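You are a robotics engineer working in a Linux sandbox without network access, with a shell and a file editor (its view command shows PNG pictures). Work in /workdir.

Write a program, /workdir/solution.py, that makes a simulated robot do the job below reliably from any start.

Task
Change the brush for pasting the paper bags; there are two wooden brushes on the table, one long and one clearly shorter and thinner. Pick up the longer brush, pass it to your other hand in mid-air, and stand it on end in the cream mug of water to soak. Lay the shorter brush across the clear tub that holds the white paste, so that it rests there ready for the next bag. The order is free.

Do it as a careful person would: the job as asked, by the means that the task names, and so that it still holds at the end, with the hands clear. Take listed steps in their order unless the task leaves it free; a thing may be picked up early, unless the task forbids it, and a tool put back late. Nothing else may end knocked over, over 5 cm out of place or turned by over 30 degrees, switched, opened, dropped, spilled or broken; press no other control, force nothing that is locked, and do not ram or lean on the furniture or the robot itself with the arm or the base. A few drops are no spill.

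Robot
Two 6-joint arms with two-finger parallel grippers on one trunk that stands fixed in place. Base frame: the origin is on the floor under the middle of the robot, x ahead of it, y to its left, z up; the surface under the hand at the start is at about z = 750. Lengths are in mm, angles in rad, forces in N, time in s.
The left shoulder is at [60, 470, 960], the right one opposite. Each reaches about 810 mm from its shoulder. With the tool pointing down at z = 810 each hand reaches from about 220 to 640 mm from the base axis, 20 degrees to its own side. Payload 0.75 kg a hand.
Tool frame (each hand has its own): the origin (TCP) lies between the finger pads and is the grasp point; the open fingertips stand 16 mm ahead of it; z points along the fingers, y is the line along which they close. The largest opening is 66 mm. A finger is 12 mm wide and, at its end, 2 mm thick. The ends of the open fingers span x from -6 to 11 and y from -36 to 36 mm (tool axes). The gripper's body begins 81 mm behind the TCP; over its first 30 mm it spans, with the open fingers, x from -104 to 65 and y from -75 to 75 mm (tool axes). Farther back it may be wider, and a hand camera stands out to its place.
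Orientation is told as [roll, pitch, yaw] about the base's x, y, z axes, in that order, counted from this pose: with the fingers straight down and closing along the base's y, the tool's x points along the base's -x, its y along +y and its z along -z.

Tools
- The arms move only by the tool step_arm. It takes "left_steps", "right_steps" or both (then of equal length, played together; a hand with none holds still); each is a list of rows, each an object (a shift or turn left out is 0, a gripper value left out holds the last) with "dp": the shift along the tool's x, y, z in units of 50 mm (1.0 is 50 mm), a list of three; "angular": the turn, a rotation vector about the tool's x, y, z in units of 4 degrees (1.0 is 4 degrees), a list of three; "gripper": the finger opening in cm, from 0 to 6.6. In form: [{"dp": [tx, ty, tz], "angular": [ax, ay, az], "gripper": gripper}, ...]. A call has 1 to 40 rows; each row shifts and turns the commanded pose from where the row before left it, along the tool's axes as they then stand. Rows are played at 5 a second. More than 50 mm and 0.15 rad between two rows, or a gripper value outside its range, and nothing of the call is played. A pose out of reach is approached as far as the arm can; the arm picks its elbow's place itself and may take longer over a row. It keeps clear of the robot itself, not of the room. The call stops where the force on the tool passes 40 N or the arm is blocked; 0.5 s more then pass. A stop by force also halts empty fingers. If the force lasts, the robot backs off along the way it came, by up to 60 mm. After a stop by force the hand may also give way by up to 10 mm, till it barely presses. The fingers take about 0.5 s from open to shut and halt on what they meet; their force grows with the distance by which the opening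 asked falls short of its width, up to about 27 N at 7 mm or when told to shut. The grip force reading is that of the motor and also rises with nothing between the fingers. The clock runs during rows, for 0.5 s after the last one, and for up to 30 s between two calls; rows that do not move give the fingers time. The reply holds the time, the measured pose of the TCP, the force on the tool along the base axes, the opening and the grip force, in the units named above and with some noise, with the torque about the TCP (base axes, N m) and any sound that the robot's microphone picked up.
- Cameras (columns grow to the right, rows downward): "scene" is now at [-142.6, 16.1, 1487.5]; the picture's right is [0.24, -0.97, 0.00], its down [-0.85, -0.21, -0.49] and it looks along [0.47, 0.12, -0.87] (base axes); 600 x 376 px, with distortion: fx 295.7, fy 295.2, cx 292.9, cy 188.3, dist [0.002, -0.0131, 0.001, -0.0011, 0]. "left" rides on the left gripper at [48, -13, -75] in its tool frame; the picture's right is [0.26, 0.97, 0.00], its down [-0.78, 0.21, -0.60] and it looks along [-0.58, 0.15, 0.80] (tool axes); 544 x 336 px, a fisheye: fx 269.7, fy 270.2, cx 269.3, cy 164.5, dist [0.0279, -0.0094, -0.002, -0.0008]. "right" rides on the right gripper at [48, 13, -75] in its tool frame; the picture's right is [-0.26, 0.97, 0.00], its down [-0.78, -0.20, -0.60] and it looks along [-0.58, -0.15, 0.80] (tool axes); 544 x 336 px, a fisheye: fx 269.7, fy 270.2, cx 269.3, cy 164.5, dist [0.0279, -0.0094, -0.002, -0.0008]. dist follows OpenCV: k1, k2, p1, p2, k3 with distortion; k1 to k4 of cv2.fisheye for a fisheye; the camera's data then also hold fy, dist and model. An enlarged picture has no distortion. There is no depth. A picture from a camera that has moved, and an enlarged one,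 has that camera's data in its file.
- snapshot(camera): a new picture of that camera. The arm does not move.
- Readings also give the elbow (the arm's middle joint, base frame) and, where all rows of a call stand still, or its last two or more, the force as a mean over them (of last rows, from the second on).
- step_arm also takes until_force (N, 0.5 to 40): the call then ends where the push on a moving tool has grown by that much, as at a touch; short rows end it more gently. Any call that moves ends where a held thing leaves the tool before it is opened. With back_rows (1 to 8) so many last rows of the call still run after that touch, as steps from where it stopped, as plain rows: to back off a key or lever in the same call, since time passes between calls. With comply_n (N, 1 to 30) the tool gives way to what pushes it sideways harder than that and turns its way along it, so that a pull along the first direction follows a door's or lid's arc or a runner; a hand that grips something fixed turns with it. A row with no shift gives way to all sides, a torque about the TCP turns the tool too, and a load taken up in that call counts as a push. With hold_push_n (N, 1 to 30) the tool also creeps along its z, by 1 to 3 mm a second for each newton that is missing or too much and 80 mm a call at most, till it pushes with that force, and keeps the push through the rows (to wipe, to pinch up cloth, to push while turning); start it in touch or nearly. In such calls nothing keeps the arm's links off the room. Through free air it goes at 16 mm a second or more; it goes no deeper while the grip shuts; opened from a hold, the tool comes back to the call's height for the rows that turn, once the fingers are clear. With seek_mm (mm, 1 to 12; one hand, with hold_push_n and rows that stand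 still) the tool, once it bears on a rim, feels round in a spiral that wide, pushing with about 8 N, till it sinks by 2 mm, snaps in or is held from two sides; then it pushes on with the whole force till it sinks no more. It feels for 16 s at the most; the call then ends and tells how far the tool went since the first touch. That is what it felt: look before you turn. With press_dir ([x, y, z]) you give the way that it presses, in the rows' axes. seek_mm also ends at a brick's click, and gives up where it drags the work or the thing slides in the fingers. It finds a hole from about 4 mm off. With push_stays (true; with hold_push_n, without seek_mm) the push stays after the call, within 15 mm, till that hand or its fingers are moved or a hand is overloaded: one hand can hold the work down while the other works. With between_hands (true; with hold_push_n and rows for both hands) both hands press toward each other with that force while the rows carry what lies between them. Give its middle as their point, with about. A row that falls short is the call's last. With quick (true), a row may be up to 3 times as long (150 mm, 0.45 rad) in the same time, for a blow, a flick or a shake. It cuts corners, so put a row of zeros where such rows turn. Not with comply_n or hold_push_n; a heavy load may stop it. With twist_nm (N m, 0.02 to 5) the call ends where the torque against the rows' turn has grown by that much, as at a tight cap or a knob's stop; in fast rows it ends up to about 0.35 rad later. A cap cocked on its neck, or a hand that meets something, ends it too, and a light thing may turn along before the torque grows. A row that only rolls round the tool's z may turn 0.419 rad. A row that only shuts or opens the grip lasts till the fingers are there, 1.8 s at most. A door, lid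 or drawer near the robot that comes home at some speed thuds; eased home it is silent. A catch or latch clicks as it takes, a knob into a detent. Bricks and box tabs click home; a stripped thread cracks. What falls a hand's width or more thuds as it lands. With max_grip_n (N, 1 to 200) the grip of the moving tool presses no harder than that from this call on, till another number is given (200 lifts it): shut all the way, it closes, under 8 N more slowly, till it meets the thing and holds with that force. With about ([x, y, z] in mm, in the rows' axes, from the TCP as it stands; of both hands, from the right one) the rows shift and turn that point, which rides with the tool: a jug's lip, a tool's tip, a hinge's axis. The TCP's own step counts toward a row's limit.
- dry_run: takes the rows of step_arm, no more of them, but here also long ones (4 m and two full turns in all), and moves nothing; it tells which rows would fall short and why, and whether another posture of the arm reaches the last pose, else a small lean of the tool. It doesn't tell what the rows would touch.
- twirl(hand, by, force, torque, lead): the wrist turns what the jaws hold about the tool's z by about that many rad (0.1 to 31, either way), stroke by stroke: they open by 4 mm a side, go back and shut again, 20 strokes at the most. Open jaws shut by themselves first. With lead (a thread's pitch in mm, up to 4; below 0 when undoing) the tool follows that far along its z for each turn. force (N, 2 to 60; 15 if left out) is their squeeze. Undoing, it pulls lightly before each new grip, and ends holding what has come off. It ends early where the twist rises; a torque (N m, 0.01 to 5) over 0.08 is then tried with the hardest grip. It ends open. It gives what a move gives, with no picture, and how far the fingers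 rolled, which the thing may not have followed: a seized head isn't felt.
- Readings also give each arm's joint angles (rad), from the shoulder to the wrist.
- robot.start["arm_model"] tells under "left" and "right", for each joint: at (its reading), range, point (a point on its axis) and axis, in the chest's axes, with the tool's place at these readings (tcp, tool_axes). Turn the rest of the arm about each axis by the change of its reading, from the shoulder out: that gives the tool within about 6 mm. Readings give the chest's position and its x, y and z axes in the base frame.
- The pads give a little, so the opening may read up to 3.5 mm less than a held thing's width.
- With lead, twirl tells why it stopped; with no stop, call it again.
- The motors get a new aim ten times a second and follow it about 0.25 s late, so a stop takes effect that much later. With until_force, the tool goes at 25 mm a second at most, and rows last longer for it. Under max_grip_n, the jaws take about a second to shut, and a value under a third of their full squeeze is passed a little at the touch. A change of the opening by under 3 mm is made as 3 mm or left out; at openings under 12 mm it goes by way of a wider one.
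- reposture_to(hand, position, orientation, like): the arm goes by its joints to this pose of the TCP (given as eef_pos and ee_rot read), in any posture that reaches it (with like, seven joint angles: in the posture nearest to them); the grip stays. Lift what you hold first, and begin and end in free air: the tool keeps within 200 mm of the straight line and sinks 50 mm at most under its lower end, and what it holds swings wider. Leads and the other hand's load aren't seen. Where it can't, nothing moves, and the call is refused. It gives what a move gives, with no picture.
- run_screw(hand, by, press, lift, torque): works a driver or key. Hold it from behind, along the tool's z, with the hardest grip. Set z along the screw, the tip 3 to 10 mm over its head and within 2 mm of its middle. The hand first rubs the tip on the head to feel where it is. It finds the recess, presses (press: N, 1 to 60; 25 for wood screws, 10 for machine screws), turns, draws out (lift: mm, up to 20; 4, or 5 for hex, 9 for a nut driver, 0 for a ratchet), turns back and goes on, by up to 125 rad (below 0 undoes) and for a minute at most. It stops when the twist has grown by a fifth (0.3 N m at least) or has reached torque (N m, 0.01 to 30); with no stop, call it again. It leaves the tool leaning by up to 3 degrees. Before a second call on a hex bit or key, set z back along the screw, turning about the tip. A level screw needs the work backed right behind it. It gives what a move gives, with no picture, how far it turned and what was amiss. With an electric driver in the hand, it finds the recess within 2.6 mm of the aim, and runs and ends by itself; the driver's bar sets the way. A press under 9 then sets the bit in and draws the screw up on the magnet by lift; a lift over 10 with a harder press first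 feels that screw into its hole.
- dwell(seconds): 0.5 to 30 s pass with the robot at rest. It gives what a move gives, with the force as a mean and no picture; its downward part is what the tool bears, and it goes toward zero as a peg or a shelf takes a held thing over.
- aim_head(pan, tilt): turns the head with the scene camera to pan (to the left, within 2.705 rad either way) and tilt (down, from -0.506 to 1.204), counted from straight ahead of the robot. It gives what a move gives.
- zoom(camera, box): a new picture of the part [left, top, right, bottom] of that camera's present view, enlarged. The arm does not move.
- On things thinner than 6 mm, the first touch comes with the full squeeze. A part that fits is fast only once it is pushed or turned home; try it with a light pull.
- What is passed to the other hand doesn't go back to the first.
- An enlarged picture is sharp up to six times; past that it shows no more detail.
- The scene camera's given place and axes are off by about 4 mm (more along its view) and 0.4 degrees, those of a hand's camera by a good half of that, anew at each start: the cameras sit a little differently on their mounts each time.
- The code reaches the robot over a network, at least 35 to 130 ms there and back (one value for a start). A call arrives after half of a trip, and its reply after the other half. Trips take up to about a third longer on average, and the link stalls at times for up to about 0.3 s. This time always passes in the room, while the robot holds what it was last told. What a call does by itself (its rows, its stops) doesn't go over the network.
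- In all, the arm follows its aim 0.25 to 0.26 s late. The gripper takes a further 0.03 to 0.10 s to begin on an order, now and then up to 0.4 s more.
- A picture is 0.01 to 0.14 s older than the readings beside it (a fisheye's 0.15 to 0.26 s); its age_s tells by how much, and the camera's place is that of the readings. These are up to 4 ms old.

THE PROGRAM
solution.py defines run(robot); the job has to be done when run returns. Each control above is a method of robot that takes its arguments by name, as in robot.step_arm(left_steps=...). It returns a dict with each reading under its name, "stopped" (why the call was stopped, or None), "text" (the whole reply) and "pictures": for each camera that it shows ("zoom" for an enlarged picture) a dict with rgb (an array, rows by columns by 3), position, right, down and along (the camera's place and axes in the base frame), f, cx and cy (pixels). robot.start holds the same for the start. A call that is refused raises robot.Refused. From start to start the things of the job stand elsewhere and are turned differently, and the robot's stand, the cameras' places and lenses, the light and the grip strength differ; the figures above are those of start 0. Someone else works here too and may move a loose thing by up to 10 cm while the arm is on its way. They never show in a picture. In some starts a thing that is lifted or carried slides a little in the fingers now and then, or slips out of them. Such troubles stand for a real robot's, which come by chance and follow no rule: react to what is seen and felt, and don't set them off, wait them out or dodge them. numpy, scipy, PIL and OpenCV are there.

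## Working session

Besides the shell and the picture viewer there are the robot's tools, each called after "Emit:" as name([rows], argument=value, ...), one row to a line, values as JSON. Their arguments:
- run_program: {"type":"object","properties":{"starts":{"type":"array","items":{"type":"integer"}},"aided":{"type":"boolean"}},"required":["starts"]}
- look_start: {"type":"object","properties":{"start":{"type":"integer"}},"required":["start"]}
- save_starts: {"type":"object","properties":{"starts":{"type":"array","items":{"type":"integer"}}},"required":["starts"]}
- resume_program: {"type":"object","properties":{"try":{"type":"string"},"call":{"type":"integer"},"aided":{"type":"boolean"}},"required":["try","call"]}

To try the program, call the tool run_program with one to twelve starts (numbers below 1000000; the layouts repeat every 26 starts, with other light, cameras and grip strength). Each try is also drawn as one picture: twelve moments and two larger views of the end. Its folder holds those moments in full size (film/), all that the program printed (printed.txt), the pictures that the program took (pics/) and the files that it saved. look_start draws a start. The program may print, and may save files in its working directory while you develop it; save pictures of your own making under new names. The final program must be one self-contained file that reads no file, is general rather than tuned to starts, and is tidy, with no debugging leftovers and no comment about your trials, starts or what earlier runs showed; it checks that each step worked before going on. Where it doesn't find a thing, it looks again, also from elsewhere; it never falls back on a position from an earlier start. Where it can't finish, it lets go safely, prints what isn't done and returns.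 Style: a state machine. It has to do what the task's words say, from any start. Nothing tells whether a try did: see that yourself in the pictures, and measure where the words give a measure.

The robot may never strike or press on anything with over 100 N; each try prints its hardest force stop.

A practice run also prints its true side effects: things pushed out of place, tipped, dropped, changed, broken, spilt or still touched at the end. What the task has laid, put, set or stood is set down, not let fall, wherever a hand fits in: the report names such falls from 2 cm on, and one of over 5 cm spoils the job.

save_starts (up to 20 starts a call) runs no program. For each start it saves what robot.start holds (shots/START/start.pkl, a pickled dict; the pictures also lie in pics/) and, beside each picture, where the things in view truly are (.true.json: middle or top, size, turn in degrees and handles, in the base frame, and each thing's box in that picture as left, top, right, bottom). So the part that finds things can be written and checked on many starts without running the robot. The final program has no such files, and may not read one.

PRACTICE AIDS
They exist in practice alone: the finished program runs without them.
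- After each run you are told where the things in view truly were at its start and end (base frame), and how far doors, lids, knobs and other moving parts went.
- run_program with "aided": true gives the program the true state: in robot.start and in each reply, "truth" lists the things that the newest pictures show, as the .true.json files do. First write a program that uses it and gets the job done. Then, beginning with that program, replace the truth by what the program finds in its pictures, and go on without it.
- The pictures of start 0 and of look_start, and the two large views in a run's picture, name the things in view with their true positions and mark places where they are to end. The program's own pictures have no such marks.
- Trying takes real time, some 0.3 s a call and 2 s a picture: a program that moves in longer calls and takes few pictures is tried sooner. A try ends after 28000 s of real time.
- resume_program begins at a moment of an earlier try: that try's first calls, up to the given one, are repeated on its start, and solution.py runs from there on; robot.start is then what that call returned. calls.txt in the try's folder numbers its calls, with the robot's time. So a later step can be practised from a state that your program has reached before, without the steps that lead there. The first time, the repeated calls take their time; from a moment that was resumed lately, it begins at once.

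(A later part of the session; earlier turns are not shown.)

```bash
cd /workdir && cat src/e_job.py
```

```text
# ---------------------------------------------------------------- the job

HEAD_AIMS = ((0.0, 0.95), (0.5, 0.95), (-0.5, 0.95), (0.0, 0.7))
PARK = {hand: pose_of(TOOL_DOWN, SHOULDER[hand] + [280, 0, 120]) for hand in HANDS}
STEREO_PAN = 0.7
MOST_TRIES, MOST_SEARCHES, MOST_FAILURES = 8, 2, 6


def around(spot, reach, heights):
    return np.array([[*(spot[:2] + reach * way[:2]), z] for way in ROUND[::3] for z in heights])


def brush_ends(kind, brush):
    return along(brush, np.array([-15, kind.length + 15]))


def motion_onto(brush, target, s):
    """The least motion that lays a brush along the target, with their points at s together."""
    return shift(along(target, s)) @ swivel(axis_of(brush), axis_of(target)) @ shift(-along(brush, s))


def levelled(brush, s):
    """The brush turned level about its point at s."""
    return frame(along(brush, s), axis_of(brush) * [1, 1, 0]) @ shift(-s * X)


class Job:
    """The state machine. A state is a method that returns the next state, or raises Trouble."""

    def __init__(self, robot):
        self.robot, self.rig, self.eyes = robot, Rig(robot), Eyes(robot)
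        self.mug = self.tub = self.standing = None
        self.handle_ways = ROUND
        self.lying = {}  # by kind: the pose of a brush as last seen lying
        self.taker = None  # the hand that the long brush has been passed to
        self.way_out = None  # a hand that is close to things, and a pose in free air for it
        self.wanted = None  # the kind of brush to search for
        self.tries, self.failures, self.searches = Counter(), Counter(), Counter()

    def run(self):
        state = self.survey
        while state:
            self.tries[state] += 1
            dbg_state(self, state)  #DBG
            try:
                state = state()
            except Trouble as trouble:
                print(f"{state.__name__}: {trouble}")
                dbg("  TROUBLE", trouble)  #DBG
                self.failures[state] += 1
                if state == self.give_up:
                    break
                state = self.recover if self.failures[state] < MOST_FAILURES else self.give_up
        self.report()

    def report(self):
        undone = [text for text, done in (
            ("the long brush has not been passed to the other hand", self.taker is not None),
            ("the long brush is not seen standing in the mug", self.standing is not None),
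            ("the narrow brush is not seen lying across the tub", self.narrow_is_laid())) if not done]
        print("Not done: " + "; ".join(undone) if undone else "Done.")

    # ------------------------------------------------------------ what is known

    def narrow_is_laid(self):
        return NARROW in self.lying and lies_across(self.tub, self.lying[NARROW])

    def obstacles(self, but=None):
        if self.mug is None or self.tub is None:
            return FIXTURES + [lambda points: points[..., 2] - MUG_RIM]
        brushes = list(self.lying.items()) + [(LONG, self.standing)] * (self.standing is not None)
        return (FIXTURES + [mug_body(self.mug, self.handle_ways), tub_body(self.tub)]
                + [rod(kind, brush) for kind, brush in brushes if kind is not but])

    def plan_long(self):
        """The pick of the long brush, and how the hand that ends up with it can stand it in the mug."""
        obstacles, pairs = self.obstacles(but=LONG), []
        for hand in [self.taker] if self.taker else HANDS:
            options = pick_options(hand, LONG, self.lying[LONG], self.tub, obstacles, 115 if self.taker else 45)
            pairs.append(best_pair(hand, options, lambda grip: plan_stand(
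                self.taker or OTHER[hand], grip if self.taker else receiving_grip(grip),
                self.mug, obstacles)))
        return min(pairs, key=total_cost)

    def plan_narrow(self):
        """The pick of the narrow brush, and how that hand can lay it across the tub."""
        obstacles = self.obstacles(but=NARROW)
        return min([best_pair(hand, pick_options(hand, NARROW, self.lying[NARROW], self.tub, obstacles, NARROW.balance),
                              lambda grip: plan_lay(hand, grip, self.tub, obstacles)) for hand in HANDS],
                   key=total_cost)

    def room_for_narrow(self):
        """Balls that fill the way of the arm that is to move the narrow brush."""
        plans = self.plan_narrow() if NARROW in self.lying else None
        if not np.isfinite(total_cost(plans)):
            return np.array([[*place(self.tub) + 100 * Z, 100]])
        hand = plans[0].hand
        poses = np.array([raised(plan.pose, height) for plan in plans for height in (0, 90)])
        return arm_balls(hand, solve_joints(hand, poses), tool_balls(WIDE_OPEN)).reshape(-1, 4)

    def see_held(self, hand, views, slack):
        """The pose of the brush in a hand as pictures from the head show it, or None."""
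        rig, (kind, grip) = self.rig, self.rig.held[hand]
        arm = arm_balls(hand, rig.joints(hand), tool_balls(rig.opening(hand)))
        brush = measure_brush(views, kind, rig.pose(hand) @ grip, held_at(grip), np.array([25, slack, slack]),
                              slack * DEG, arm)
        dbg_true(kind, brush)  #DBG
        return brush

    def held_ends(self, hand):
        kind, grip = self.rig.held[hand]
        return brush_ends(kind, self.rig.pose(hand) @ grip)

    # ------------------------------------------------------------ shared moves

    def travel(self, hand, goal):
        rig, other = self.rig, OTHER[hand]
        obstacles = self.obstacles() + [heap(arm_balls(other, rig.joints(other), rig.tool(other)))]
        route = plan_route(hand, rig.pose(hand), goal, rig.tool(hand), obstacles)
        if route is None:
            raise Trouble(f"the {hand} arm finds no free way")
        rig.follow(hand, route, 28.0 if hand in rig.held else 38.0)

    def park(self, hand):
        if gap(self.rig.pose(hand), PARK[hand]) > 60:
            self.travel(hand, PARK[hand])

    def withdraw(self):
        if self.way_out:
            (hand, pose), self.way_out = self.way_out, None
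            self.rig.move(hand, pose, 12.0)

    def close_in(self, hand, kind, pose, grip):
        """Steer the open fingers round a brush by the hand's own camera, and shut them."""
        rig, s, brush, first = self.rig, held_at(grip), pose @ grip, pose
        on_table = along(brush, s)[2] < TABLE + 15
        for standoff, tolerance in ((HOVER, (15, 8, 15)), (28, (10, 4, 10)), (0, (14, 7, 4 if on_table else 10))):
            for _ in range(3 if standoff else 2):
                if standoff == 0 and on_table:
                    rig.move(hand, raised(pose, -6), 10.0)
                else:
                    rig.settle(hand, backed_off(pose, standoff), min(tolerance) * 0.7)
                self.way_out = hand, backed_off(pose, HOVER + 15)
                brush = measure_brush([self.eyes.from_hand(hand)], kind, brush, s, 15.0, 6 * DEG)
                if brush is None:
                    raise Trouble(f"the {hand} hand's camera does not find the {kind.name}")
                seen = inverse(pose) @ brush
                offset = along(seen, s) - along(grip, s)
                if standoff < HOVER and abs(offset[0]) < 20:
                    offset -= dot(offset, axis_of(seen)) * axis_of(seen)
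                pose = pose @ shift(offset) @ turn(Z, np.arctan(axis_of(seen)[1] / axis_of(seen)[0]))
                if gap(pose, first) > 60:
                    raise Trouble(f"the {kind.name} is no longer where it was")
                error = place(inverse(rig.pose(hand)) @ backed_off(pose, standoff))
                dbg(f"  standoff {standoff} error {error} moved {place(pose) - place(first)}")  #DBG
                if np.all(np.abs(error) < tolerance):
                    break
            if abs(error[1]) > 11:
                raise Trouble(f"the {hand} hand cannot be lined up with the {kind.name}")
        rig.grasp(hand, kind, centred(inverse(rig.pose(hand)) @ brush))

    def pick(self, kind, plans):
        if not np.isfinite(total_cost(plans)):
            raise Trouble(f"no hand can take the {kind.name} as it lies")
        rig, hand, brush = self.rig, plans[0].hand, self.lying[kind]
        dbg(f"  plan {hand} cost {plans[0].cost:.1f}+{plans[1].cost:.1f} s {held_at(plans[0].grip):.0f} z {axis_of(plans[0].pose, 2)}")  #DBG
        self.park(OTHER[hand])
        rig.open(hand, PICK_OPENING)
        self.travel(hand, backed_off(plans[0].pose, HOVER + 20))
        self.close_in(hand, kind, plans[0].pose, plans[0].grip)
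        del self.lying[kind]
        lifted = raised(rig.pose(hand), 22)
        under_plate = PLATE_FRONT + 25 - brush_ends(kind, brush)[:, 0].min()
        if under_plate > 0:
            rig.settle(hand, lifted, 8.0)
            lifted = shift(under_plate * X) @ lifted
        rig.follow(hand, [rig.pose(hand), lifted, raised(lifted, 75)], 12.0)
        self.way_out = None

    # ------------------------------------------------------------ states

    def survey(self):
        """With the empty hands out of the way, find the things."""
        rig = self.rig
        for hand in sorted(set(HANDS) - set(rig.held), key=lambda hand: -rig.pose(hand)[2, 3]):
            self.park(hand)
        for pan, tilt in HEAD_AIMS:
            view = self.eyes.overview(pan, tilt)
            middle, reach = view.at_height(view.axes[2], TABLE) + 90 * heading(pan), (320, 520)
            mug, tub = find_mug(view, middle, reach), find_tub(view, middle, reach)
            if mug is not None and tub is not None:
                break
            for hand in list(rig.held):
                self.park(hand)
        else:
            raise Trouble("the mug and the tub are not both to be seen")
        self.mug, self.tub, self.handle_ways = mug, tub, handle_ways(view, mug)
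        if not rig.held:
            self.standing = find_standing(view, mug)
            self.lying = find_lying(view, middle, reach, tub, self.standing)
        dbg_world(self)  #DBG
        return self.choose

    def choose(self):
        for kind, _ in self.rig.held.values():
            return self.lay_narrow if kind is NARROW else self.stand_long if self.taker else self.pass_long
        for kind, done, state in ((LONG, self.standing is not None, self.pick_long),
                                  (NARROW, self.narrow_is_laid(), self.pick_narrow)):
            if done or self.tries[state] >= MOST_TRIES:
                continue
            if kind in self.lying:
                return state
            if self.searches[kind] < MOST_SEARCHES:
                self.wanted = kind
                return self.search
        return None

    def search(self):
        """Look for a brush with the hands' cameras, first where the robot's plate hides the table."""
        rig, centre = self.rig, (self.mug + place(self.tub)) / 2
        for x, aside in ((225, 0), (225, -220), (225, 220), (430, -170), (430, 170), (600, 0)):
            spot = np.array([x, centre[1] + aside, TABLE])
            plan = min([plan_look(hand, spot, self.obstacles()) for hand in HANDS], key=lambda plan: plan.cost)
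            if not np.isfinite(plan.cost):
                continue
            self.park(OTHER[plan.hand])
            rig.open(plan.hand, WIDE_OPEN)
            self.travel(plan.hand, plan.pose)
            found = find_lying(self.eyes.from_hand(plan.hand), spot, (200, 260), self.tub, self.standing)
            if self.wanted in found:
                self.lying[self.wanted] = found[self.wanted]
                dbg_world(self)  #DBG
                return self.choose
        self.searches[self.wanted] += 1
        raise Trouble(f"the {self.wanted.name} is not found")

    def pick_long(self):
        self.pick(LONG, self.plan_long())
        return self.choose

    def pass_long(self):
        rig, (giver,) = self.rig, self.rig.held
        taker, grip = OTHER[giver], rig.held[giver][1]
        self.park(taker)
        for _ in range(3):
            offer, take = plan_meeting(giver, grip, rig.joints(giver), (place(self.tub) + self.mug) / 2,
                                       self.obstacles())
            dbg(f"  plan cost {offer.cost:.1f} s {held_at(grip):.0f}")  #DBG
            if not np.isfinite(offer.cost):
                raise Trouble("the hands find no place to meet")
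            self.travel(giver, offer.pose)
            brush = self.see_held(giver, [self.eyes.close_up(self.held_ends(giver))], 7.0)
            if brush is None:
                brush = rig.pose(giver) @ grip
                break
            grip = grip_of(rig.pose(giver), brush)
            rig.held[giver] = LONG, grip
            if dot(axis_of(brush), axis_of(offer.pose @ offer.grip)) > np.cos(12 * DEG):
                break
        taken = receiving_grip(grip)
        pose = motion_onto(offer.pose @ offer.grip, brush, 0) @ take.pose @ take.grip @ inverse(taken)
        rig.open(taker, WIDE_OPEN)
        self.travel(taker, backed_off(pose, HOVER + 30))
        self.close_in(taker, LONG, pose, taken)
        self.taker, self.way_out = taker, (giver, backed_off(rig.pose(giver), 90))
        rig.release(giver, 48)
        self.withdraw()
        self.park(giver)
        return self.choose

    def see_mug(self, hand):
        """Find the mug anew, and return the pose of the brush that is held over it.

        One picture does not tell how far away the brush is, so two are taken and lined up on the mug's rim.
        """
        points = np.vstack([self.held_ends(hand), around(self.mug, 90, (TABLE, MUG_RIM))])
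        views = [self.eyes.close_up(points, aside) for aside in (-STEREO_PAN, STEREO_PAN)]
        mugs = [find_mug(view, self.mug, 110) for view in views]
        if any(mug is None for mug in mugs):
            raise Trouble("the mug is not to be seen under the brush")
        dbg("    mugs", *mugs)  #DBG
        if max(np.linalg.norm(mug - self.mug) for mug in mugs) > 30 or np.linalg.norm(mugs[0] - mugs[1]) > 20:
            raise Trouble("the mug is no longer where it was")
        self.mug = np.mean(mugs, axis=0)
        for view, mug in zip(views, mugs):
            view.align(mug, self.mug)
        brush = self.see_held(hand, views, 15.0)
        if brush is None:
            raise Trouble("the brush is not to be seen over the mug")
        self.rig.held[hand] = LONG, grip_of(self.rig.pose(hand), brush)
        dbg_tip(self, brush)  #DBG
        return brush

    def stand_long(self):
        rig, hand = self.rig, self.taker
        grip = rig.held[hand][1]
        plan = plan_stand(hand, grip, self.mug, self.obstacles(), rig.joints(hand), self.room_for_narrow())
        dbg(f"  plan cost {plan.cost:.1f} s {held_at(grip):.0f}")  #DBG
        if not np.isfinite(plan.cost):
            raise Trouble("the mug is out of reach")
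        self.travel(hand, over_mug(plan.pose @ grip, self.mug, 85) @ inverse(grip))
        for _ in range(6):
            brush = self.see_mug(hand)
            lean = np.clip(np.arccos(-axis_of(brush)[2]), LEAN - 3 * DEG, LEAN + 2 * DEG)
            leaning = in_mug(self.mug, -unit(axis_of(brush) * [1, 1, 0]), lean)
            error = along(brush, LONG.length) - self.mug
            dbg(f"  tip over mug {error} lean {np.degrees(np.arccos(-axis_of(brush)[2])):.0f}")  #DBG
            if np.linalg.norm(error[:2]) < 8 and error[2] < 40:
                break
            height = 25 if np.linalg.norm(error[:2]) < 45 else 45
            rig.settle(hand, motion_onto(brush, over_mug(leaning, self.mug, height), LONG.length) @ rig.pose(hand))
        else:
            raise Trouble("the bristles cannot be brought over the mug")
        start = rig.pose(hand)
        self.way_out = hand, raised(start, 40)
        entry, end = [motion_onto(brush, target, LONG.length) @ start
                      for target in (over_mug(leaning, self.mug, -8), leaning)]
        rig.follow(hand, [start, entry, end], 10.0)
        rig.settle(hand, end, 4.0, tries=1)
        tip = along(self.see_mug(hand), LONG.length)
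        dbg(f"  tip in mug {tip - self.mug}")  #DBG
        if np.linalg.norm((tip - self.mug)[:2]) > MUG_RADIUS + 8 or tip[2] > MUG_FLOOR + 35:
            raise Trouble("the bristles have not gone into the mug")
        if tip[2] > MUG_FLOOR + 8:
            rig.move(hand, raised(rig.pose(hand), MUG_FLOOR - tip[2]), 8.0)
        self.way_out = hand, backed_off(rig.pose(hand), 85)
        self.standing = in_mug(self.mug, -unit(axis_of(leaning) * [1, 1, 0]), RESTING_LEAN)
        rig.release(hand, WIDE_OPEN)
        self.withdraw()
        return self.survey

    def pick_narrow(self):
        self.pick(NARROW, self.plan_narrow())
        return self.choose

    def see_tub(self, hand):
        """Find the tub anew, and return the pose of the brush that is held over it, taken as level."""
        view = self.eyes.close_up(np.vstack([self.held_ends(hand), around(place(self.tub), 150, (TUB_RIM,))]))
        tub, brush = find_tub(view, place(self.tub), 100), self.see_held(hand, [view], 5.0)
        if tub is None:
            raise Trouble("the tub is not to be seen")
        if gap(tub, self.tub) > 25:
            raise Trouble("the tub is no longer where it was")
        self.tub, grip = tub, self.rig.held[hand][1]
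        return levelled(self.rig.pose(hand) @ grip if brush is None else brush, held_at(grip))

    def lay_narrow(self):
        rig, (hand,) = self.rig, self.rig.held
        grip = rig.held[hand][1]
        plan = plan_lay(hand, grip, self.tub, self.obstacles())
        dbg(f"  plan cost {plan.cost:.1f} s {held_at(grip):.0f} grip {place(grip)} {axis_of(grip)}")  #DBG
        if not np.isfinite(plan.cost):
            raise Trouble("the tub is out of reach")
        self.travel(hand, raised(plan.pose, HOVER + 15))
        rig.settle(hand, raised(plan.pose, HOVER), 6.0)
        pose = motion_onto(self.see_tub(hand), plan.pose @ grip, held_at(grip)) @ rig.pose(hand)
        dbg(f"  lay change {place(pose) - place(plan.pose)} {np.degrees(twist(plan.pose, pose))}")  #DBG
        self.way_out = hand, raised(pose, 75)
        rig.settle(hand, raised(pose, 18))
        rig.move(hand, raised(pose, -6), 5.0)
        dbg(f"  lay error {place(rig.pose(hand)) - place(pose)}")  #DBG
        if not lies_across(self.tub, self.see_tub(hand)):
            raise Trouble("the narrow brush is not down across the tub")
        rig.release(hand, RELEASE_OPENING)
        self.withdraw()
        return self.survey

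    def recover(self):
        """Get clear of things, keeping hold of what is still held, and look again."""
        rig = self.rig
        if self.way_out and self.way_out[0] not in rig.held and rig.opening(self.way_out[0]) < RELEASE_OPENING:
            rig.open(self.way_out[0], PICK_OPENING)
        self.withdraw()
        return self.survey

    def give_up(self):
        """Lay a held brush on the table, and park the arms."""
        rig = self.rig
        self.withdraw()
        for hand, (kind, grip) in list(rig.held.items()):
            plan = plan_put_down(hand, kind, grip, (place(self.tub) + self.mug) / 2, self.obstacles())
            if not np.isfinite(plan.cost):
                raise Trouble(f"there is no free place for the {kind.name}, so it stays in the hand")
            self.travel(hand, raised(plan.pose, HOVER))
            rig.move(hand, raised(plan.pose, -10), 6.0)
            rig.release(hand, RELEASE_OPENING)
            rig.move(hand, raised(plan.pose, HOVER + 15), 12.0)
        for hand in HANDS:
            self.park(hand)
        return None


def run(robot):
    Job(robot).run()
```

```bash
cd /workdir && cat src/b_find.py src/x_dbg.py
```

```text
# ---------------------------------------------------------------- finding the mug and the tub

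ROUND = heading(np.arange(0, 360, 10) * DEG)
RESTING_LEAN = 34 * DEG


def best_spot(spots, scores):
    best = np.unravel_index(np.argmax(scores), scores.shape)
    return spots[best], scores[best]


def lightness(view, points):
    return np.log(view.colours(points).mean(-1) + 10)


def rim_centre(view, spot):
    """The exact middle of the rim's inner edge, from a spot near it."""
    ways, radii = heading(np.arange(0, 360, 3) * DEG), MUG_BORE + np.arange(-4, 3.1, 0.1)
    for _ in range(2):
        rise = ndimage.gaussian_filter1d(lightness(view, spot + ways[:, None] * radii[:, None]), 5, axis=1, order=1)
        edge = radii[np.argmax(rise, axis=1)]
        circle = least_squares(lambda c: ways[:, :2] @ c[:2] + c[2] - edge, [0, 0, MUG_BORE], loss="cauchy", f_scale=0.4)
        spot = spot + [*circle.x[:2], 0]
    return spot


def find_mug(view, middle, reach):
    """The middle of the mug's rim, or None. The body is a cream patch, the rim a light ring."""
    spots = level_grid(np.r_[middle[:2], MUG_RIM], reach, 8.0)
    body = np.concatenate([28 * ROUND[::4] - depth * Z for depth in (0, 55, 85)])
    spot, share = best_spot(spots, creamy(view.colours(spots[..., None, :] + body)).mean(-1))
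    spots = level_grid(spot, 30, 1.0)
    inner, rim, outer = [lightness(view, spots[..., None, :] + radius * ROUND)
                         for radius in (MUG_BORE - 3, MUG_BORE + 2, MUG_RADIUS + 3)]
    spot, ring = best_spot(spots, np.clip(np.minimum(rim - inner, np.abs(rim - outer)) / 0.12, 0, 1).mean(-1))
    dbg(f"    mug share {share:.2f} ring {ring:.2f}")  #DBG
    return rim_centre(view, spot) if share > 0.4 and ring > 0.55 else None


def handle_ways(view, mug):
    """The directions in which the mug's handle may stick out; the body can hide some."""
    arch = [mug + reach * ROUND - depth * Z for reach, depth in ((52, 17), (64, 23), (72, 36), (70, 52), (58, 68))]
    red, yellow = tints(view.colours(np.stack(arch, axis=1)))
    share = (within(red, -0.1, 0.27, 0.05) * within(yellow, 0.04, 0.35, 0.03)).mean(-1)
    return ROUND[share > min(0.7, share.max() - 0.1)]


def tub_outline():
    """Points round the tub's rim in its own frame, and the outward direction at each."""
    angles = np.arange(0, 360, 5) * DEG
    rays = heading(angles) * np.r_[TUB_HALF, 0]
    points = rays / np.max(np.abs(rays[:, :2]) / TUB_HALF, axis=1, keepdims=True)
    core = np.clip(points, -np.r_[TUB_HALF - TUB_CORNER, 0], np.r_[TUB_HALF - TUB_CORNER, 0])
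    normals = unit(points - core)
    return core + TUB_CORNER * normals, normals


def find_tub(view, middle, reach):
    """The tub's frame, on the middle of its rim, or None. It is an outline round lumpy white paste."""
    step, margin = 1.5, 80
    spots = level_grid(np.r_[middle[:2], TUB_RIM], np.add(reach, margin * step), step)
    rgb = view.colours(spots)
    light = np.log(rgb.mean(-1) + 10)
    slope = sum(part * ndimage.gaussian_filter(light, 0.8, order) for part, order in ((1, (1, 0)), (1j, (0, 1))))
    edges = ndimage.gaussian_filter(slope ** 2 / (np.abs(slope) ** 2 + 0.02 ** 2), 1.0)
    bare = looks_like(rgb, (10, 43), (0.33, 1.0))
    pale = ndimage.minimum_filter(within(np.hypot(*tints(rgb)), -1, 0.15, 0.05) * (rgb[..., 1] > 60), 5)
    paste = ndimage.uniform_filter(pale * within(np.abs(slope), 0.006, np.inf, 0.006), 50)
    cells = np.argwhere(ndimage.maximum_filter(paste, 25)[margin:-margin:2, margin:-margin:2] > 0.3) * 2 + margin
    if not len(cells):
        return None

    def values(image, offsets):
        rows, columns = np.round(offsets[:, :2] / step).astype(int).T
        return image.ravel()[(cells @ [image.shape[1], 1])[:, None] + rows * image.shape[1] + columns]

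    best, best_score = None, 0.0
    for yaw in np.arange(0, 180, 3) * DEG:
        points, normals = [carry(turn(Z, yaw), part) for part in tub_outline()]
        facing = (normals[:, 0] - 1j * normals[:, 1]) ** 2
        scores = ((values(edges, points) * facing).real + values(bare, points + 6 * normals) / 2
                  - values(bare, points - 4 * normals)).mean(-1) * np.minimum(paste[tuple(cells.T)] / 0.3, 1)
        cell, score = best_spot(cells, scores)
        if score > best_score:
            best, best_score = shift(spots[tuple(cell)]) @ turn(Z, yaw), score
            note = paste[tuple(cell)], len(cells)  #DBG
    dbg(f"    tub score {best_score:.2f} paste {note[0]:.2f} {note[1]}")  #DBG
    return best if best_score > 0.4 else None


# ---------------------------------------------------------------- finding the brushes

@dataclass
class Trace:
    """A wooden handle in a picture, as rays from the camera."""
    eye: np.ndarray
    focal: float
    sides: np.ndarray  # along its two edges
    ends: np.ndarray
    whole: np.ndarray  # for each end: the wood stops there, it is not just hidden
    tufts: np.ndarray  # for each end: how clearly a ferrule goes on from it

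    def flipped(self):
        return Trace(self.eye, self.focal, self.sides[::-1], self.ends[::-1], self.whole[::-1], self.tufts[::-1])


def facing(view, line):
    """The same line with its y axis across the line of sight."""
    return frame(place(line), axis_of(line), place(line) - view.eye)


def strip(view, line, s, t):
    return view.colours(along(line, s)[:, None] + scaled(t, axis_of(line, 1)))


def seek_handle(view, line, s, pivot, reach, swing):
    """The line of the clearest wooden stripe over the stretch s that passes within reach at the pivot."""
    line, half = facing(view, line), 130
    core = ndimage.uniform_filter1d(wooden(strip(view, line, s, np.arange(-half, half + 1.0))), 7, axis=1)
    stripe = core - np.maximum(np.roll(core, 13, 1), np.roll(core, -13, 1))
    offset, slope = combinations(np.arange(-reach, reach + 1.0), np.arange(-swing, swing + 1e-6, 0.01))
    columns = np.clip(np.round(offset[:, None] + slope[:, None] * (s - pivot)).astype(int) + half, 0, 2 * half)
    best = np.argmax(stripe[np.arange(len(s)), columns].mean(-1) * (1 - 0.3 * (offset / reach) ** 2))
    return line @ shift([pivot, offset[best], 0]) @ turn(Z, np.arctan(slope[best])) @ shift(-pivot * X)


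def runs(mask):
    return np.flatnonzero(np.diff(np.r_[0, mask.astype(int), 0])).reshape(-1, 2)


def covers(lanes):
    """Where something in front lies over the middle one of three lanes and on beside it."""
    return lanes[:, 1] & (lanes[:, 0] | lanes[:, 2])


def trace_handle(view, line, first, last):
    """The handle that lies on a line between first and last, or None."""
    s, t = np.arange(first - 60, last + 60.0), np.arange(-16, 16.1, 0.25)
    middle = len(t) // 2
    rgb = ndimage.uniform_filter1d(strip(view, line, s, t), 3, axis=0)
    wood = wooden(rgb)
    present = (wood[:, middle - 8:middle + 9].mean(1) > 0.4) & (s >= first) & (s <= last)
    present = ndimage.binary_opening(present, np.ones(5))
    if present.sum() < 25:
        return None
    lanes = ndimage.uniform_filter1d(rgb, 9, axis=1)[:, [middle - 44, middle, middle + 44]]
    dark = (lanes[..., 0] < 0.5 * np.median(lanes[present, 1, 0])) & (tints(lanes)[0] < 0.25)
    joined = ndimage.binary_closing(present | dark[:, 1], np.ones(14))
    start, stop = max(runs(joined), key=lambda run: present[run[0]:run[1]].sum())
    rows = start + np.flatnonzero(present[start:stop])
    if len(rows) < 25:
        return None

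    contrast = np.linalg.norm(ndimage.gaussian_filter1d(rgb, 1.5, axis=1, order=1), axis=-1)
    sides = []
    for row in rows[2:-2:3]:
        band = max(runs(ndimage.binary_closing(wood[row] > 0.4, np.ones(7))),
                   key=lambda run: min(run[1], middle + 12) - max(run[0], middle - 12), default=(0, 0))
        if 6 <= band[0] and band[1] <= len(t) - 6:
            edges = [edge - 6 + np.argmax(contrast[row, edge - 6:edge + 6]) for edge in band]
            sides.append(along(line, s[row]) + scaled(t[edges], axis_of(line, 1)))
    if len(sides) < 6:
        return None

    hidden = covers(dark) | covers(creamy(lanes) > 0.5) | (looks_like(lanes[:, 1], (44, 95), (0.2, 0.6)) > 0.5)
    stands_out = np.linalg.norm(np.diff(np.log(lanes + 10), axis=1), axis=-1).min(1)
    tuft = np.clip(stands_out / 0.3, 0, 1) * within(tints(lanes[:, 1])[0], -1, 0.25, 0.1)
    beyond = np.array([rows[0] - np.arange(3, 50), rows[-1] + np.arange(3, 50)])
    return Trace(view.eye, view.focal[0], unit(np.swapaxes(sides, 0, 1) - view.eye),
                 unit(along(line, s[rows[[0, -1]]]) - view.eye),
                 hidden[beyond[:, :20]].mean(1) < 0.4, tuft[beyond].mean(1))


def passing(eye, rays, brush):
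    """Where rays pass a brush: how far along it, how far aside, how far away, and at what angle."""
    direction, offset = axis_of(brush), place(brush) - eye
    cosine, normal = rays @ direction, np.cross(direction, rays)
    sine = np.linalg.norm(normal, axis=-1)
    s = (cosine * (rays @ offset) - offset @ direction) / sine ** 2
    return s, normal @ offset / sine, rays @ offset + s * cosine, np.arctan2(sine, cosine)


def trace_errors(trace, kind, brush, blur):
    """How far a trace is from the outline of a brush, whose edges the picture shows blur pixels too far out."""
    s, aside, distance, _ = passing(trace.eye, trace.sides, brush)
    sides = ([[-1], [1]] * aside - kind.radius(s)) / distance * trace.focal - blur
    sides = sides / (1 + (sides / 2) ** 2) ** np.where(sides < 0, 0.5, 0.25) * 6 / np.sqrt(sides.size)
    s, _, distance, angle = passing(trace.eye, trace.ends, brush)
    ends = np.array([0, kind.wood])
    bulge = kind.radius(ends) / np.tan(angle)
    overshoot = s - ends - [-abs(bulge[0]), bulge[1]]
    overshoot = np.where(trace.whole, overshoot, [min(overshoot[0], 0), max(overshoot[1], 0)])
    ends = overshoot / (1.5 + 1.5 * distance / trace.focal / np.sin(angle))
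    return np.r_[sides.ravel(), ends / (1 + (ends / 3) ** 2) ** 0.25]


def fit_brush(traces, kind, guess, pivot, slack, swing):
    """The pose that explains the traces best, and its misfit.

    The guess is trusted within slack (mm along the guess's axes) at the pivot and within swing in direction.
    """
    def posed(change):
        return guess @ shift(pivot * X + change[:3]) @ turn(Z, change[3]) @ turn(Y, change[4]) @ shift(-pivot * X)

    def errors(change):
        return np.concatenate([trace_errors(trace, kind, posed(change), change[5]) for trace in traces]
                              + [change[:3] / slack, change[3:5] / swing, change[5:] / 0.5])

    result = least_squares(errors, np.zeros(6), x_scale=[5, 5, 5, 0.03, 0.03, 0.5], max_nfev=30)
    DBG['bias'] = result.x[5]  #DBG
    return posed(result.x), 2 * result.cost / len(traces)


def measure_brush(views, kind, guess, pivot, slack, swing, screen=None):
    """The pose of a brush that is expected near the guess, or None. The balls of screen may hide its ends."""
    dbg_guess(kind.name, guess, pivot, slack, swing, screen)  #DBG
    traces = []
    for view in views:
        line = seek_handle(view, guess, np.arange(0, kind.wood, 3.0), pivot, 45, 0.5)
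        trace = trace_handle(view, line, -70, kind.wood + 150)
        if trace is None:
            return None
        if screen is not None:
            trace.whole &= ~screened(screen, view.eye, trace.ends, passing(view.eye, trace.ends, guess)[2] + 30, 18)
        traces.append(trace)
    brush, misfit = fit_brush(traces, kind, guess, pivot, slack, swing)
    dbg("    measure", *[f"n{t.sides.shape[1]} whole{t.whole.astype(int)}" for t in traces], f"misfit {misfit:.1f} bias {DBG['bias']:.2f}", 'd', (along(brush, pivot) - along(guess, pivot)) @ guess[:3, :3], 'a', np.degrees(axis_of(brush) @ guess[:3, 1:3]))  #DBG
    DBG['traces'] = traces  #DBG
    return brush if misfit < 70 else None


def find_handles(view, middle, reach):
    """Traces of the longest wooden stripes in a stretch of the table."""
    spots = level_grid(np.r_[middle[:2], TABLE + 30], reach, 1.5)
    points = spots[ndimage.binary_opening(wooden(view.colours(spots)) > 0.5, np.ones((3, 3)))]
    normals, traces = heading(np.arange(180) * DEG), []
    while len(points) > 60 and len(traces) < 5:
        offsets = np.round((points - middle) @ normals.T / 2).astype(int) + 500
        votes = ndimage.uniform_filter1d([np.bincount(row, minlength=1000) for row in offsets.T], 5, axis=1)
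        index, offset = np.unravel_index(np.argmax(votes), votes.shape)
        near = np.abs(offsets[:, index] - offset) <= 5
        line = frame(np.median(points[near], axis=0), np.cross(Z, normals[index]))
        line = seek_handle(view, line, np.arange(-150, 150, 2.0), 0.0, 10, 0.1)
        traces.append(trace_handle(view, line, -320, 320))
        points = points[~near]
    return [trace for trace in traces if trace]


def resting_pose(view, trace, kind, tub):
    """How a brush must lie on the table or the tub to give this trace, butt first, and the misfit."""
    heights = np.arange(TABLE + 5, TABLE + 130, 4.0)
    butt, end = [view.at_height(ray, z) for ray, z in zip(trace.ends, combinations(heights, heights))]
    direction, missing = unit(end - butt), kind.wood - np.linalg.norm(end - butt, axis=-1)
    share = 0.5 + (int(trace.whole[1]) - int(trace.whole[0])) / 2
    brush = frame(butt - scaled(share * missing, direction), direction)
    s = np.linspace(0, kind.length, 60)
    points = carry(brush, scaled(s, X))
    room = points[..., 2] - 5 - ground(tub, points)
    room = np.where(ground(tub, points) == PASTE_TOP, room - np.clip(room, -20, 0), room)
    misfit = ((room[:, s < kind.balance].min(1) / 4) ** 2 + (room[:, s > kind.balance].min(1) / 4) ** 2
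              + (np.where(trace.whole.all(), missing, np.minimum(missing, 0)) / (0.025 * kind.wood)) ** 2
              + (np.maximum(missing - 70, 0) / 6) ** 2 + 3 * np.minimum(np.abs(direction[:, 2]) / 0.1, 1))
    return brush[np.argmin(misfit)], misfit.min()


def find_standing(view, mug):
    """The pose of the long brush if it leans in the mug, or None."""
    towards, veer, lean = combinations(np.arange(0, 360, 3) * DEG, np.arange(-18, 19, 6) * DEG,
                                       np.arange(16, 41, 2) * DEG)
    up = scaled(np.sin(lean), heading(towards + veer)) + scaled(np.cos(lean), Z)
    rest = mug + (MUG_BORE - 7) * heading(towards)
    butt = rest + scaled(LONG.length - (MUG_RIM - MUG_FLOOR) / up[:, 2], up)
    shaft = wooden(view.colours(butt[:, None] - np.arange(4, 230, 6.0)[:, None] * up[:, None])).mean(-1)
    span = np.linalg.norm(np.cross(up, unit(butt - view.eye)), axis=-1)
    best = np.argmax(shaft * (1 + span / 3) - np.abs(veer) / 5 - np.abs(lean - RESTING_LEAN) / 2)
    dbg(f"    standing score {shaft[best]:.2f} towards {towards[best]/DEG:.0f} veer {veer[best]/DEG:.0f} lean {lean[best]/DEG:.0f}")  #DBG
    return frame(butt[best], -up[best], X) if shaft[best] > 0.65 else None


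def find_lying(view, middle, reach, tub, standing):
    """The poses of the lying brushes that a picture shows, by kind."""
    options = []
    for number, found in enumerate(find_handles(view, middle, reach)):
        if standing is not None and np.abs(passing(view.eye, found.sides, standing)[1]).mean() < 20:
            continue
        for kind in (LONG, NARROW) if standing is None else (NARROW,):
            for trace in (found, found.flipped()):
                brush, misfit = resting_pose(view, trace, kind, tub)
                misfit += fit_brush([trace], kind, brush, kind.wood / 2, 10.0, 3 * DEG)[1]
                misfit += 8 * (1 + trace.tufts[0] - trace.tufts[1]) + 6 * np.sum(~trace.whole)
                if misfit < 70: dbg(f"    handle {number} {kind.name} n{trace.sides.shape[1]} whole{trace.whole.astype(int)} tufts{trace.tufts} misfit {misfit:.1f} bias {DBG['bias']:.2f}", dbg_brush(brush, kind))  #DBG
                options.append((misfit, number, kind, brush))
    brushes, used = {}, set()
    for misfit, number, kind, brush in sorted(options, key=lambda option: option[0]):
        if misfit < 45 and kind not in brushes and number not in used:
            brushes[kind] = brush
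            used.add(number)
    return brushes


def lies_across(tub, brush):
    """Whether the narrow brush rests level on the rim, balanced over the tub, with both ends beyond it."""
    points = along(brush, np.array([0, NARROW.balance, NARROW.length]))
    butt, balance, tip = beyond_rim(tub, points)
    return np.all(np.abs(points[:, 2] - TUB_RIM - 5) < 14) and min(butt, tip) > 5 and balance < -12


class Eyes:
    """Takes the pictures."""

    def __init__(self, robot):
        self.robot, pictures = robot, robot.start["pictures"]
        self.casts = {camera: colour_cast(picture["rgb"]) for camera, picture in pictures.items()}
        self.size = np.array(pictures["scene"]["rgb"].shape[1::-1])
        self.scene = View(pictures["scene"], 1.0)

    def aim(self, pan, tilt):
        self.robot.aim_head(pan=float(pan), tilt=float(tilt))
        ahead, left, up = (turn(Z, pan) @ turn(Y, tilt))[:3, :3].T
        self.scene.eye, self.scene.axes = NECK + NECK_TO_EYE * heading(pan), np.array([-left, -up, ahead])

    def enlarged(self, middle, width):
        half = self.size / 2 * min(width / self.size[0], 1)
        middle = np.clip(middle, half, self.size - half)
        reply = self.robot.zoom(camera="scene", box=[int(edge) for edge in np.r_[middle - half, middle + half]])
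        dbg_pic("zoom", reply)  #DBG
        return reply["pictures"]["zoom"]

    def overview(self, pan, tilt):
        self.aim(pan, tilt)
        parts = [self.enlarged(self.size / 2 + (right, down), 206) for right in (-100, 100) for down in (-85, 40)]
        return View(stitched(parts), self.casts["scene"])

    def close_up(self, points, aside=0.0):
        """A picture that holds the points. Turning the head aside from them shifts the camera, as for stereo."""
        x, y, z = (points.min(0) + points.max(0)) / 2 - NECK
        self.aim(np.arctan2(y, x) + aside, min(np.arctan2(-z, np.hypot(x, y) - NECK_TO_EYE), 0.95))
        pixels = self.scene.pixels(points)
        low, high = pixels.min(0) - 10, pixels.max(0) + 10
        width = max(100, *(high - low) * self.size[0] / self.size)
        return View(self.enlarged((low + high) / 2, width), self.casts["scene"])

    def from_hand(self, hand):
        reply = self.robot.snapshot(camera=hand)
        dbg_pic(hand, reply)  #DBG
        return View(reply["pictures"][hand], self.casts[hand])


import pickle as _pk, builtins as _bi, time as _time
np.set_printoptions(precision=1, suppress=True, linewidth=200)
_LOG, DBG, _T, _N = [], {}, {}, {'state': '', 'job': None}
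_OUT, _PK = open('dbg.txt', 'w'), open('log.pkl', 'wb')
def dbg(*a):
    _bi.print(*a, file=_OUT, flush=True)
def dbg_move(rig, hand, rows):
    r = rig.reading
    dbg(f"      t{r['time']:.0f} {hand[0]} n{len(rows)} p{place(rig.pose(hand))} q{np.round(np.degrees(rig.joints(hand))).astype(int)} F{np.round(r[hand+'_ft_force']).astype(int)} w{r[hand+'_width']} g{r[hand+'_grasp_force']}", r['stopped'] or '', *[f'{k}: {v}' for k, v in r.items() if 'sound' in k or 'hear' in k])
    for line in r['text'].split('\n'):
        if 'out of reach' in line or 'heard' in line or 'sound' in line or 'thud' in line: dbg('   NOTE', line[:260])
    if r['stopped']: dbg('   TEXT', r['text'][:300].replace('\n', ' | '))
def dbg_pic(cam, reply):
    truth = [t for t in reply.get('truth', []) if 'yaw' in t]
    for t in truth: _T[t['name']] = t
    j = _N['job']
    _LOG.append(dict(tag=_N['state'], cam=cam, truth=truth, held={h: (k.name, g) for h, (k, g) in j.rig.held.items()}, reading={k: v for k, v in j.rig.reading.items() if k not in ('pictures', 'truth', 'text', 'arm_model')}, **({} if cam == 'zoom' else {'hand': cam})))
    _pk.dump(_LOG[-1], _PK); _PK.flush()
    dbg(f"    pic#{len(_LOG)-1} {cam}")
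def dbg_state(job, state):
    _N['state'], _N['job'] = state.__name__, job
    if state.__name__ != 'choose': dbg('STATE', state.__name__, f"t{job.rig.reading['time']:.0f} cpu{_time.process_time():.0f}")
def dbg_brush(b, kind):
    if b is None: return 'None'
    u = axis_of(b)
    return f"mid{along(b, kind.length/2)} yaw{np.degrees(np.arctan2(u[1],u[0])):.1f} el{np.degrees(np.arcsin(u[2])):.1f}"
def _true(name, kind=None):
    t = _T.get(name)
    if not t: return ''
    el = f" el{np.degrees(np.arcsin(np.clip((t['foot_top_z'][1]-t['foot_top_z'][0]-9)/kind.length,0,1))):.0f}" if kind else ''
    return f"TRUE {t['centre']} yaw{t['yaw']}{el} foot{t['foot_top_z'][0]}"
def dbg_true(kind, b):
    dbg('  held', dbg_brush(b, kind), _true('paste brush' if kind is LONG else 'narrow brush', kind))
def dbg_world(j):
    dbg('  mug', j.mug, len(j.handle_ways), _true('mug')); dbg('  tub', place(j.tub), round(np.degrees(np.arctan2(j.tub[1,0], j.tub[0,0]))), _true('paste tub'))
    dbg('  long', dbg_brush(j.lying.get(LONG, j.standing), LONG), _true('paste brush', LONG)); dbg('  narrow', dbg_brush(j.lying.get(NARROW), NARROW), _true('narrow brush', NARROW))
def dbg_guess(*a):
    _pk.dump(('guess', len(_LOG) - 1, a), _PK); _PK.flush()

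def dbg_tip(j, b):
    t, m = _T.get('paste brush'), _T.get('mug')
    if not t or not m: return
    ext = t['foot_top_z'][1] - t['foot_top_z'][0]; el = 1.0
    for _ in range(4): el = np.arcsin(np.clip((ext - 9 * np.cos(el)) / 341, 0, 1))
    tip = np.array(t['centre']) + 170.5 * (heading(t['yaw'] * DEG) * np.cos(el) - Z * np.sin(el))
    mug = np.array(m['centre']) - 19 * heading(m['yaw'] * DEG); mug[2] = MUG_RIM
    dbg('  TIPERR', along(b, 341) - j.mug - tip + mug, 'true', tip - mug)
```

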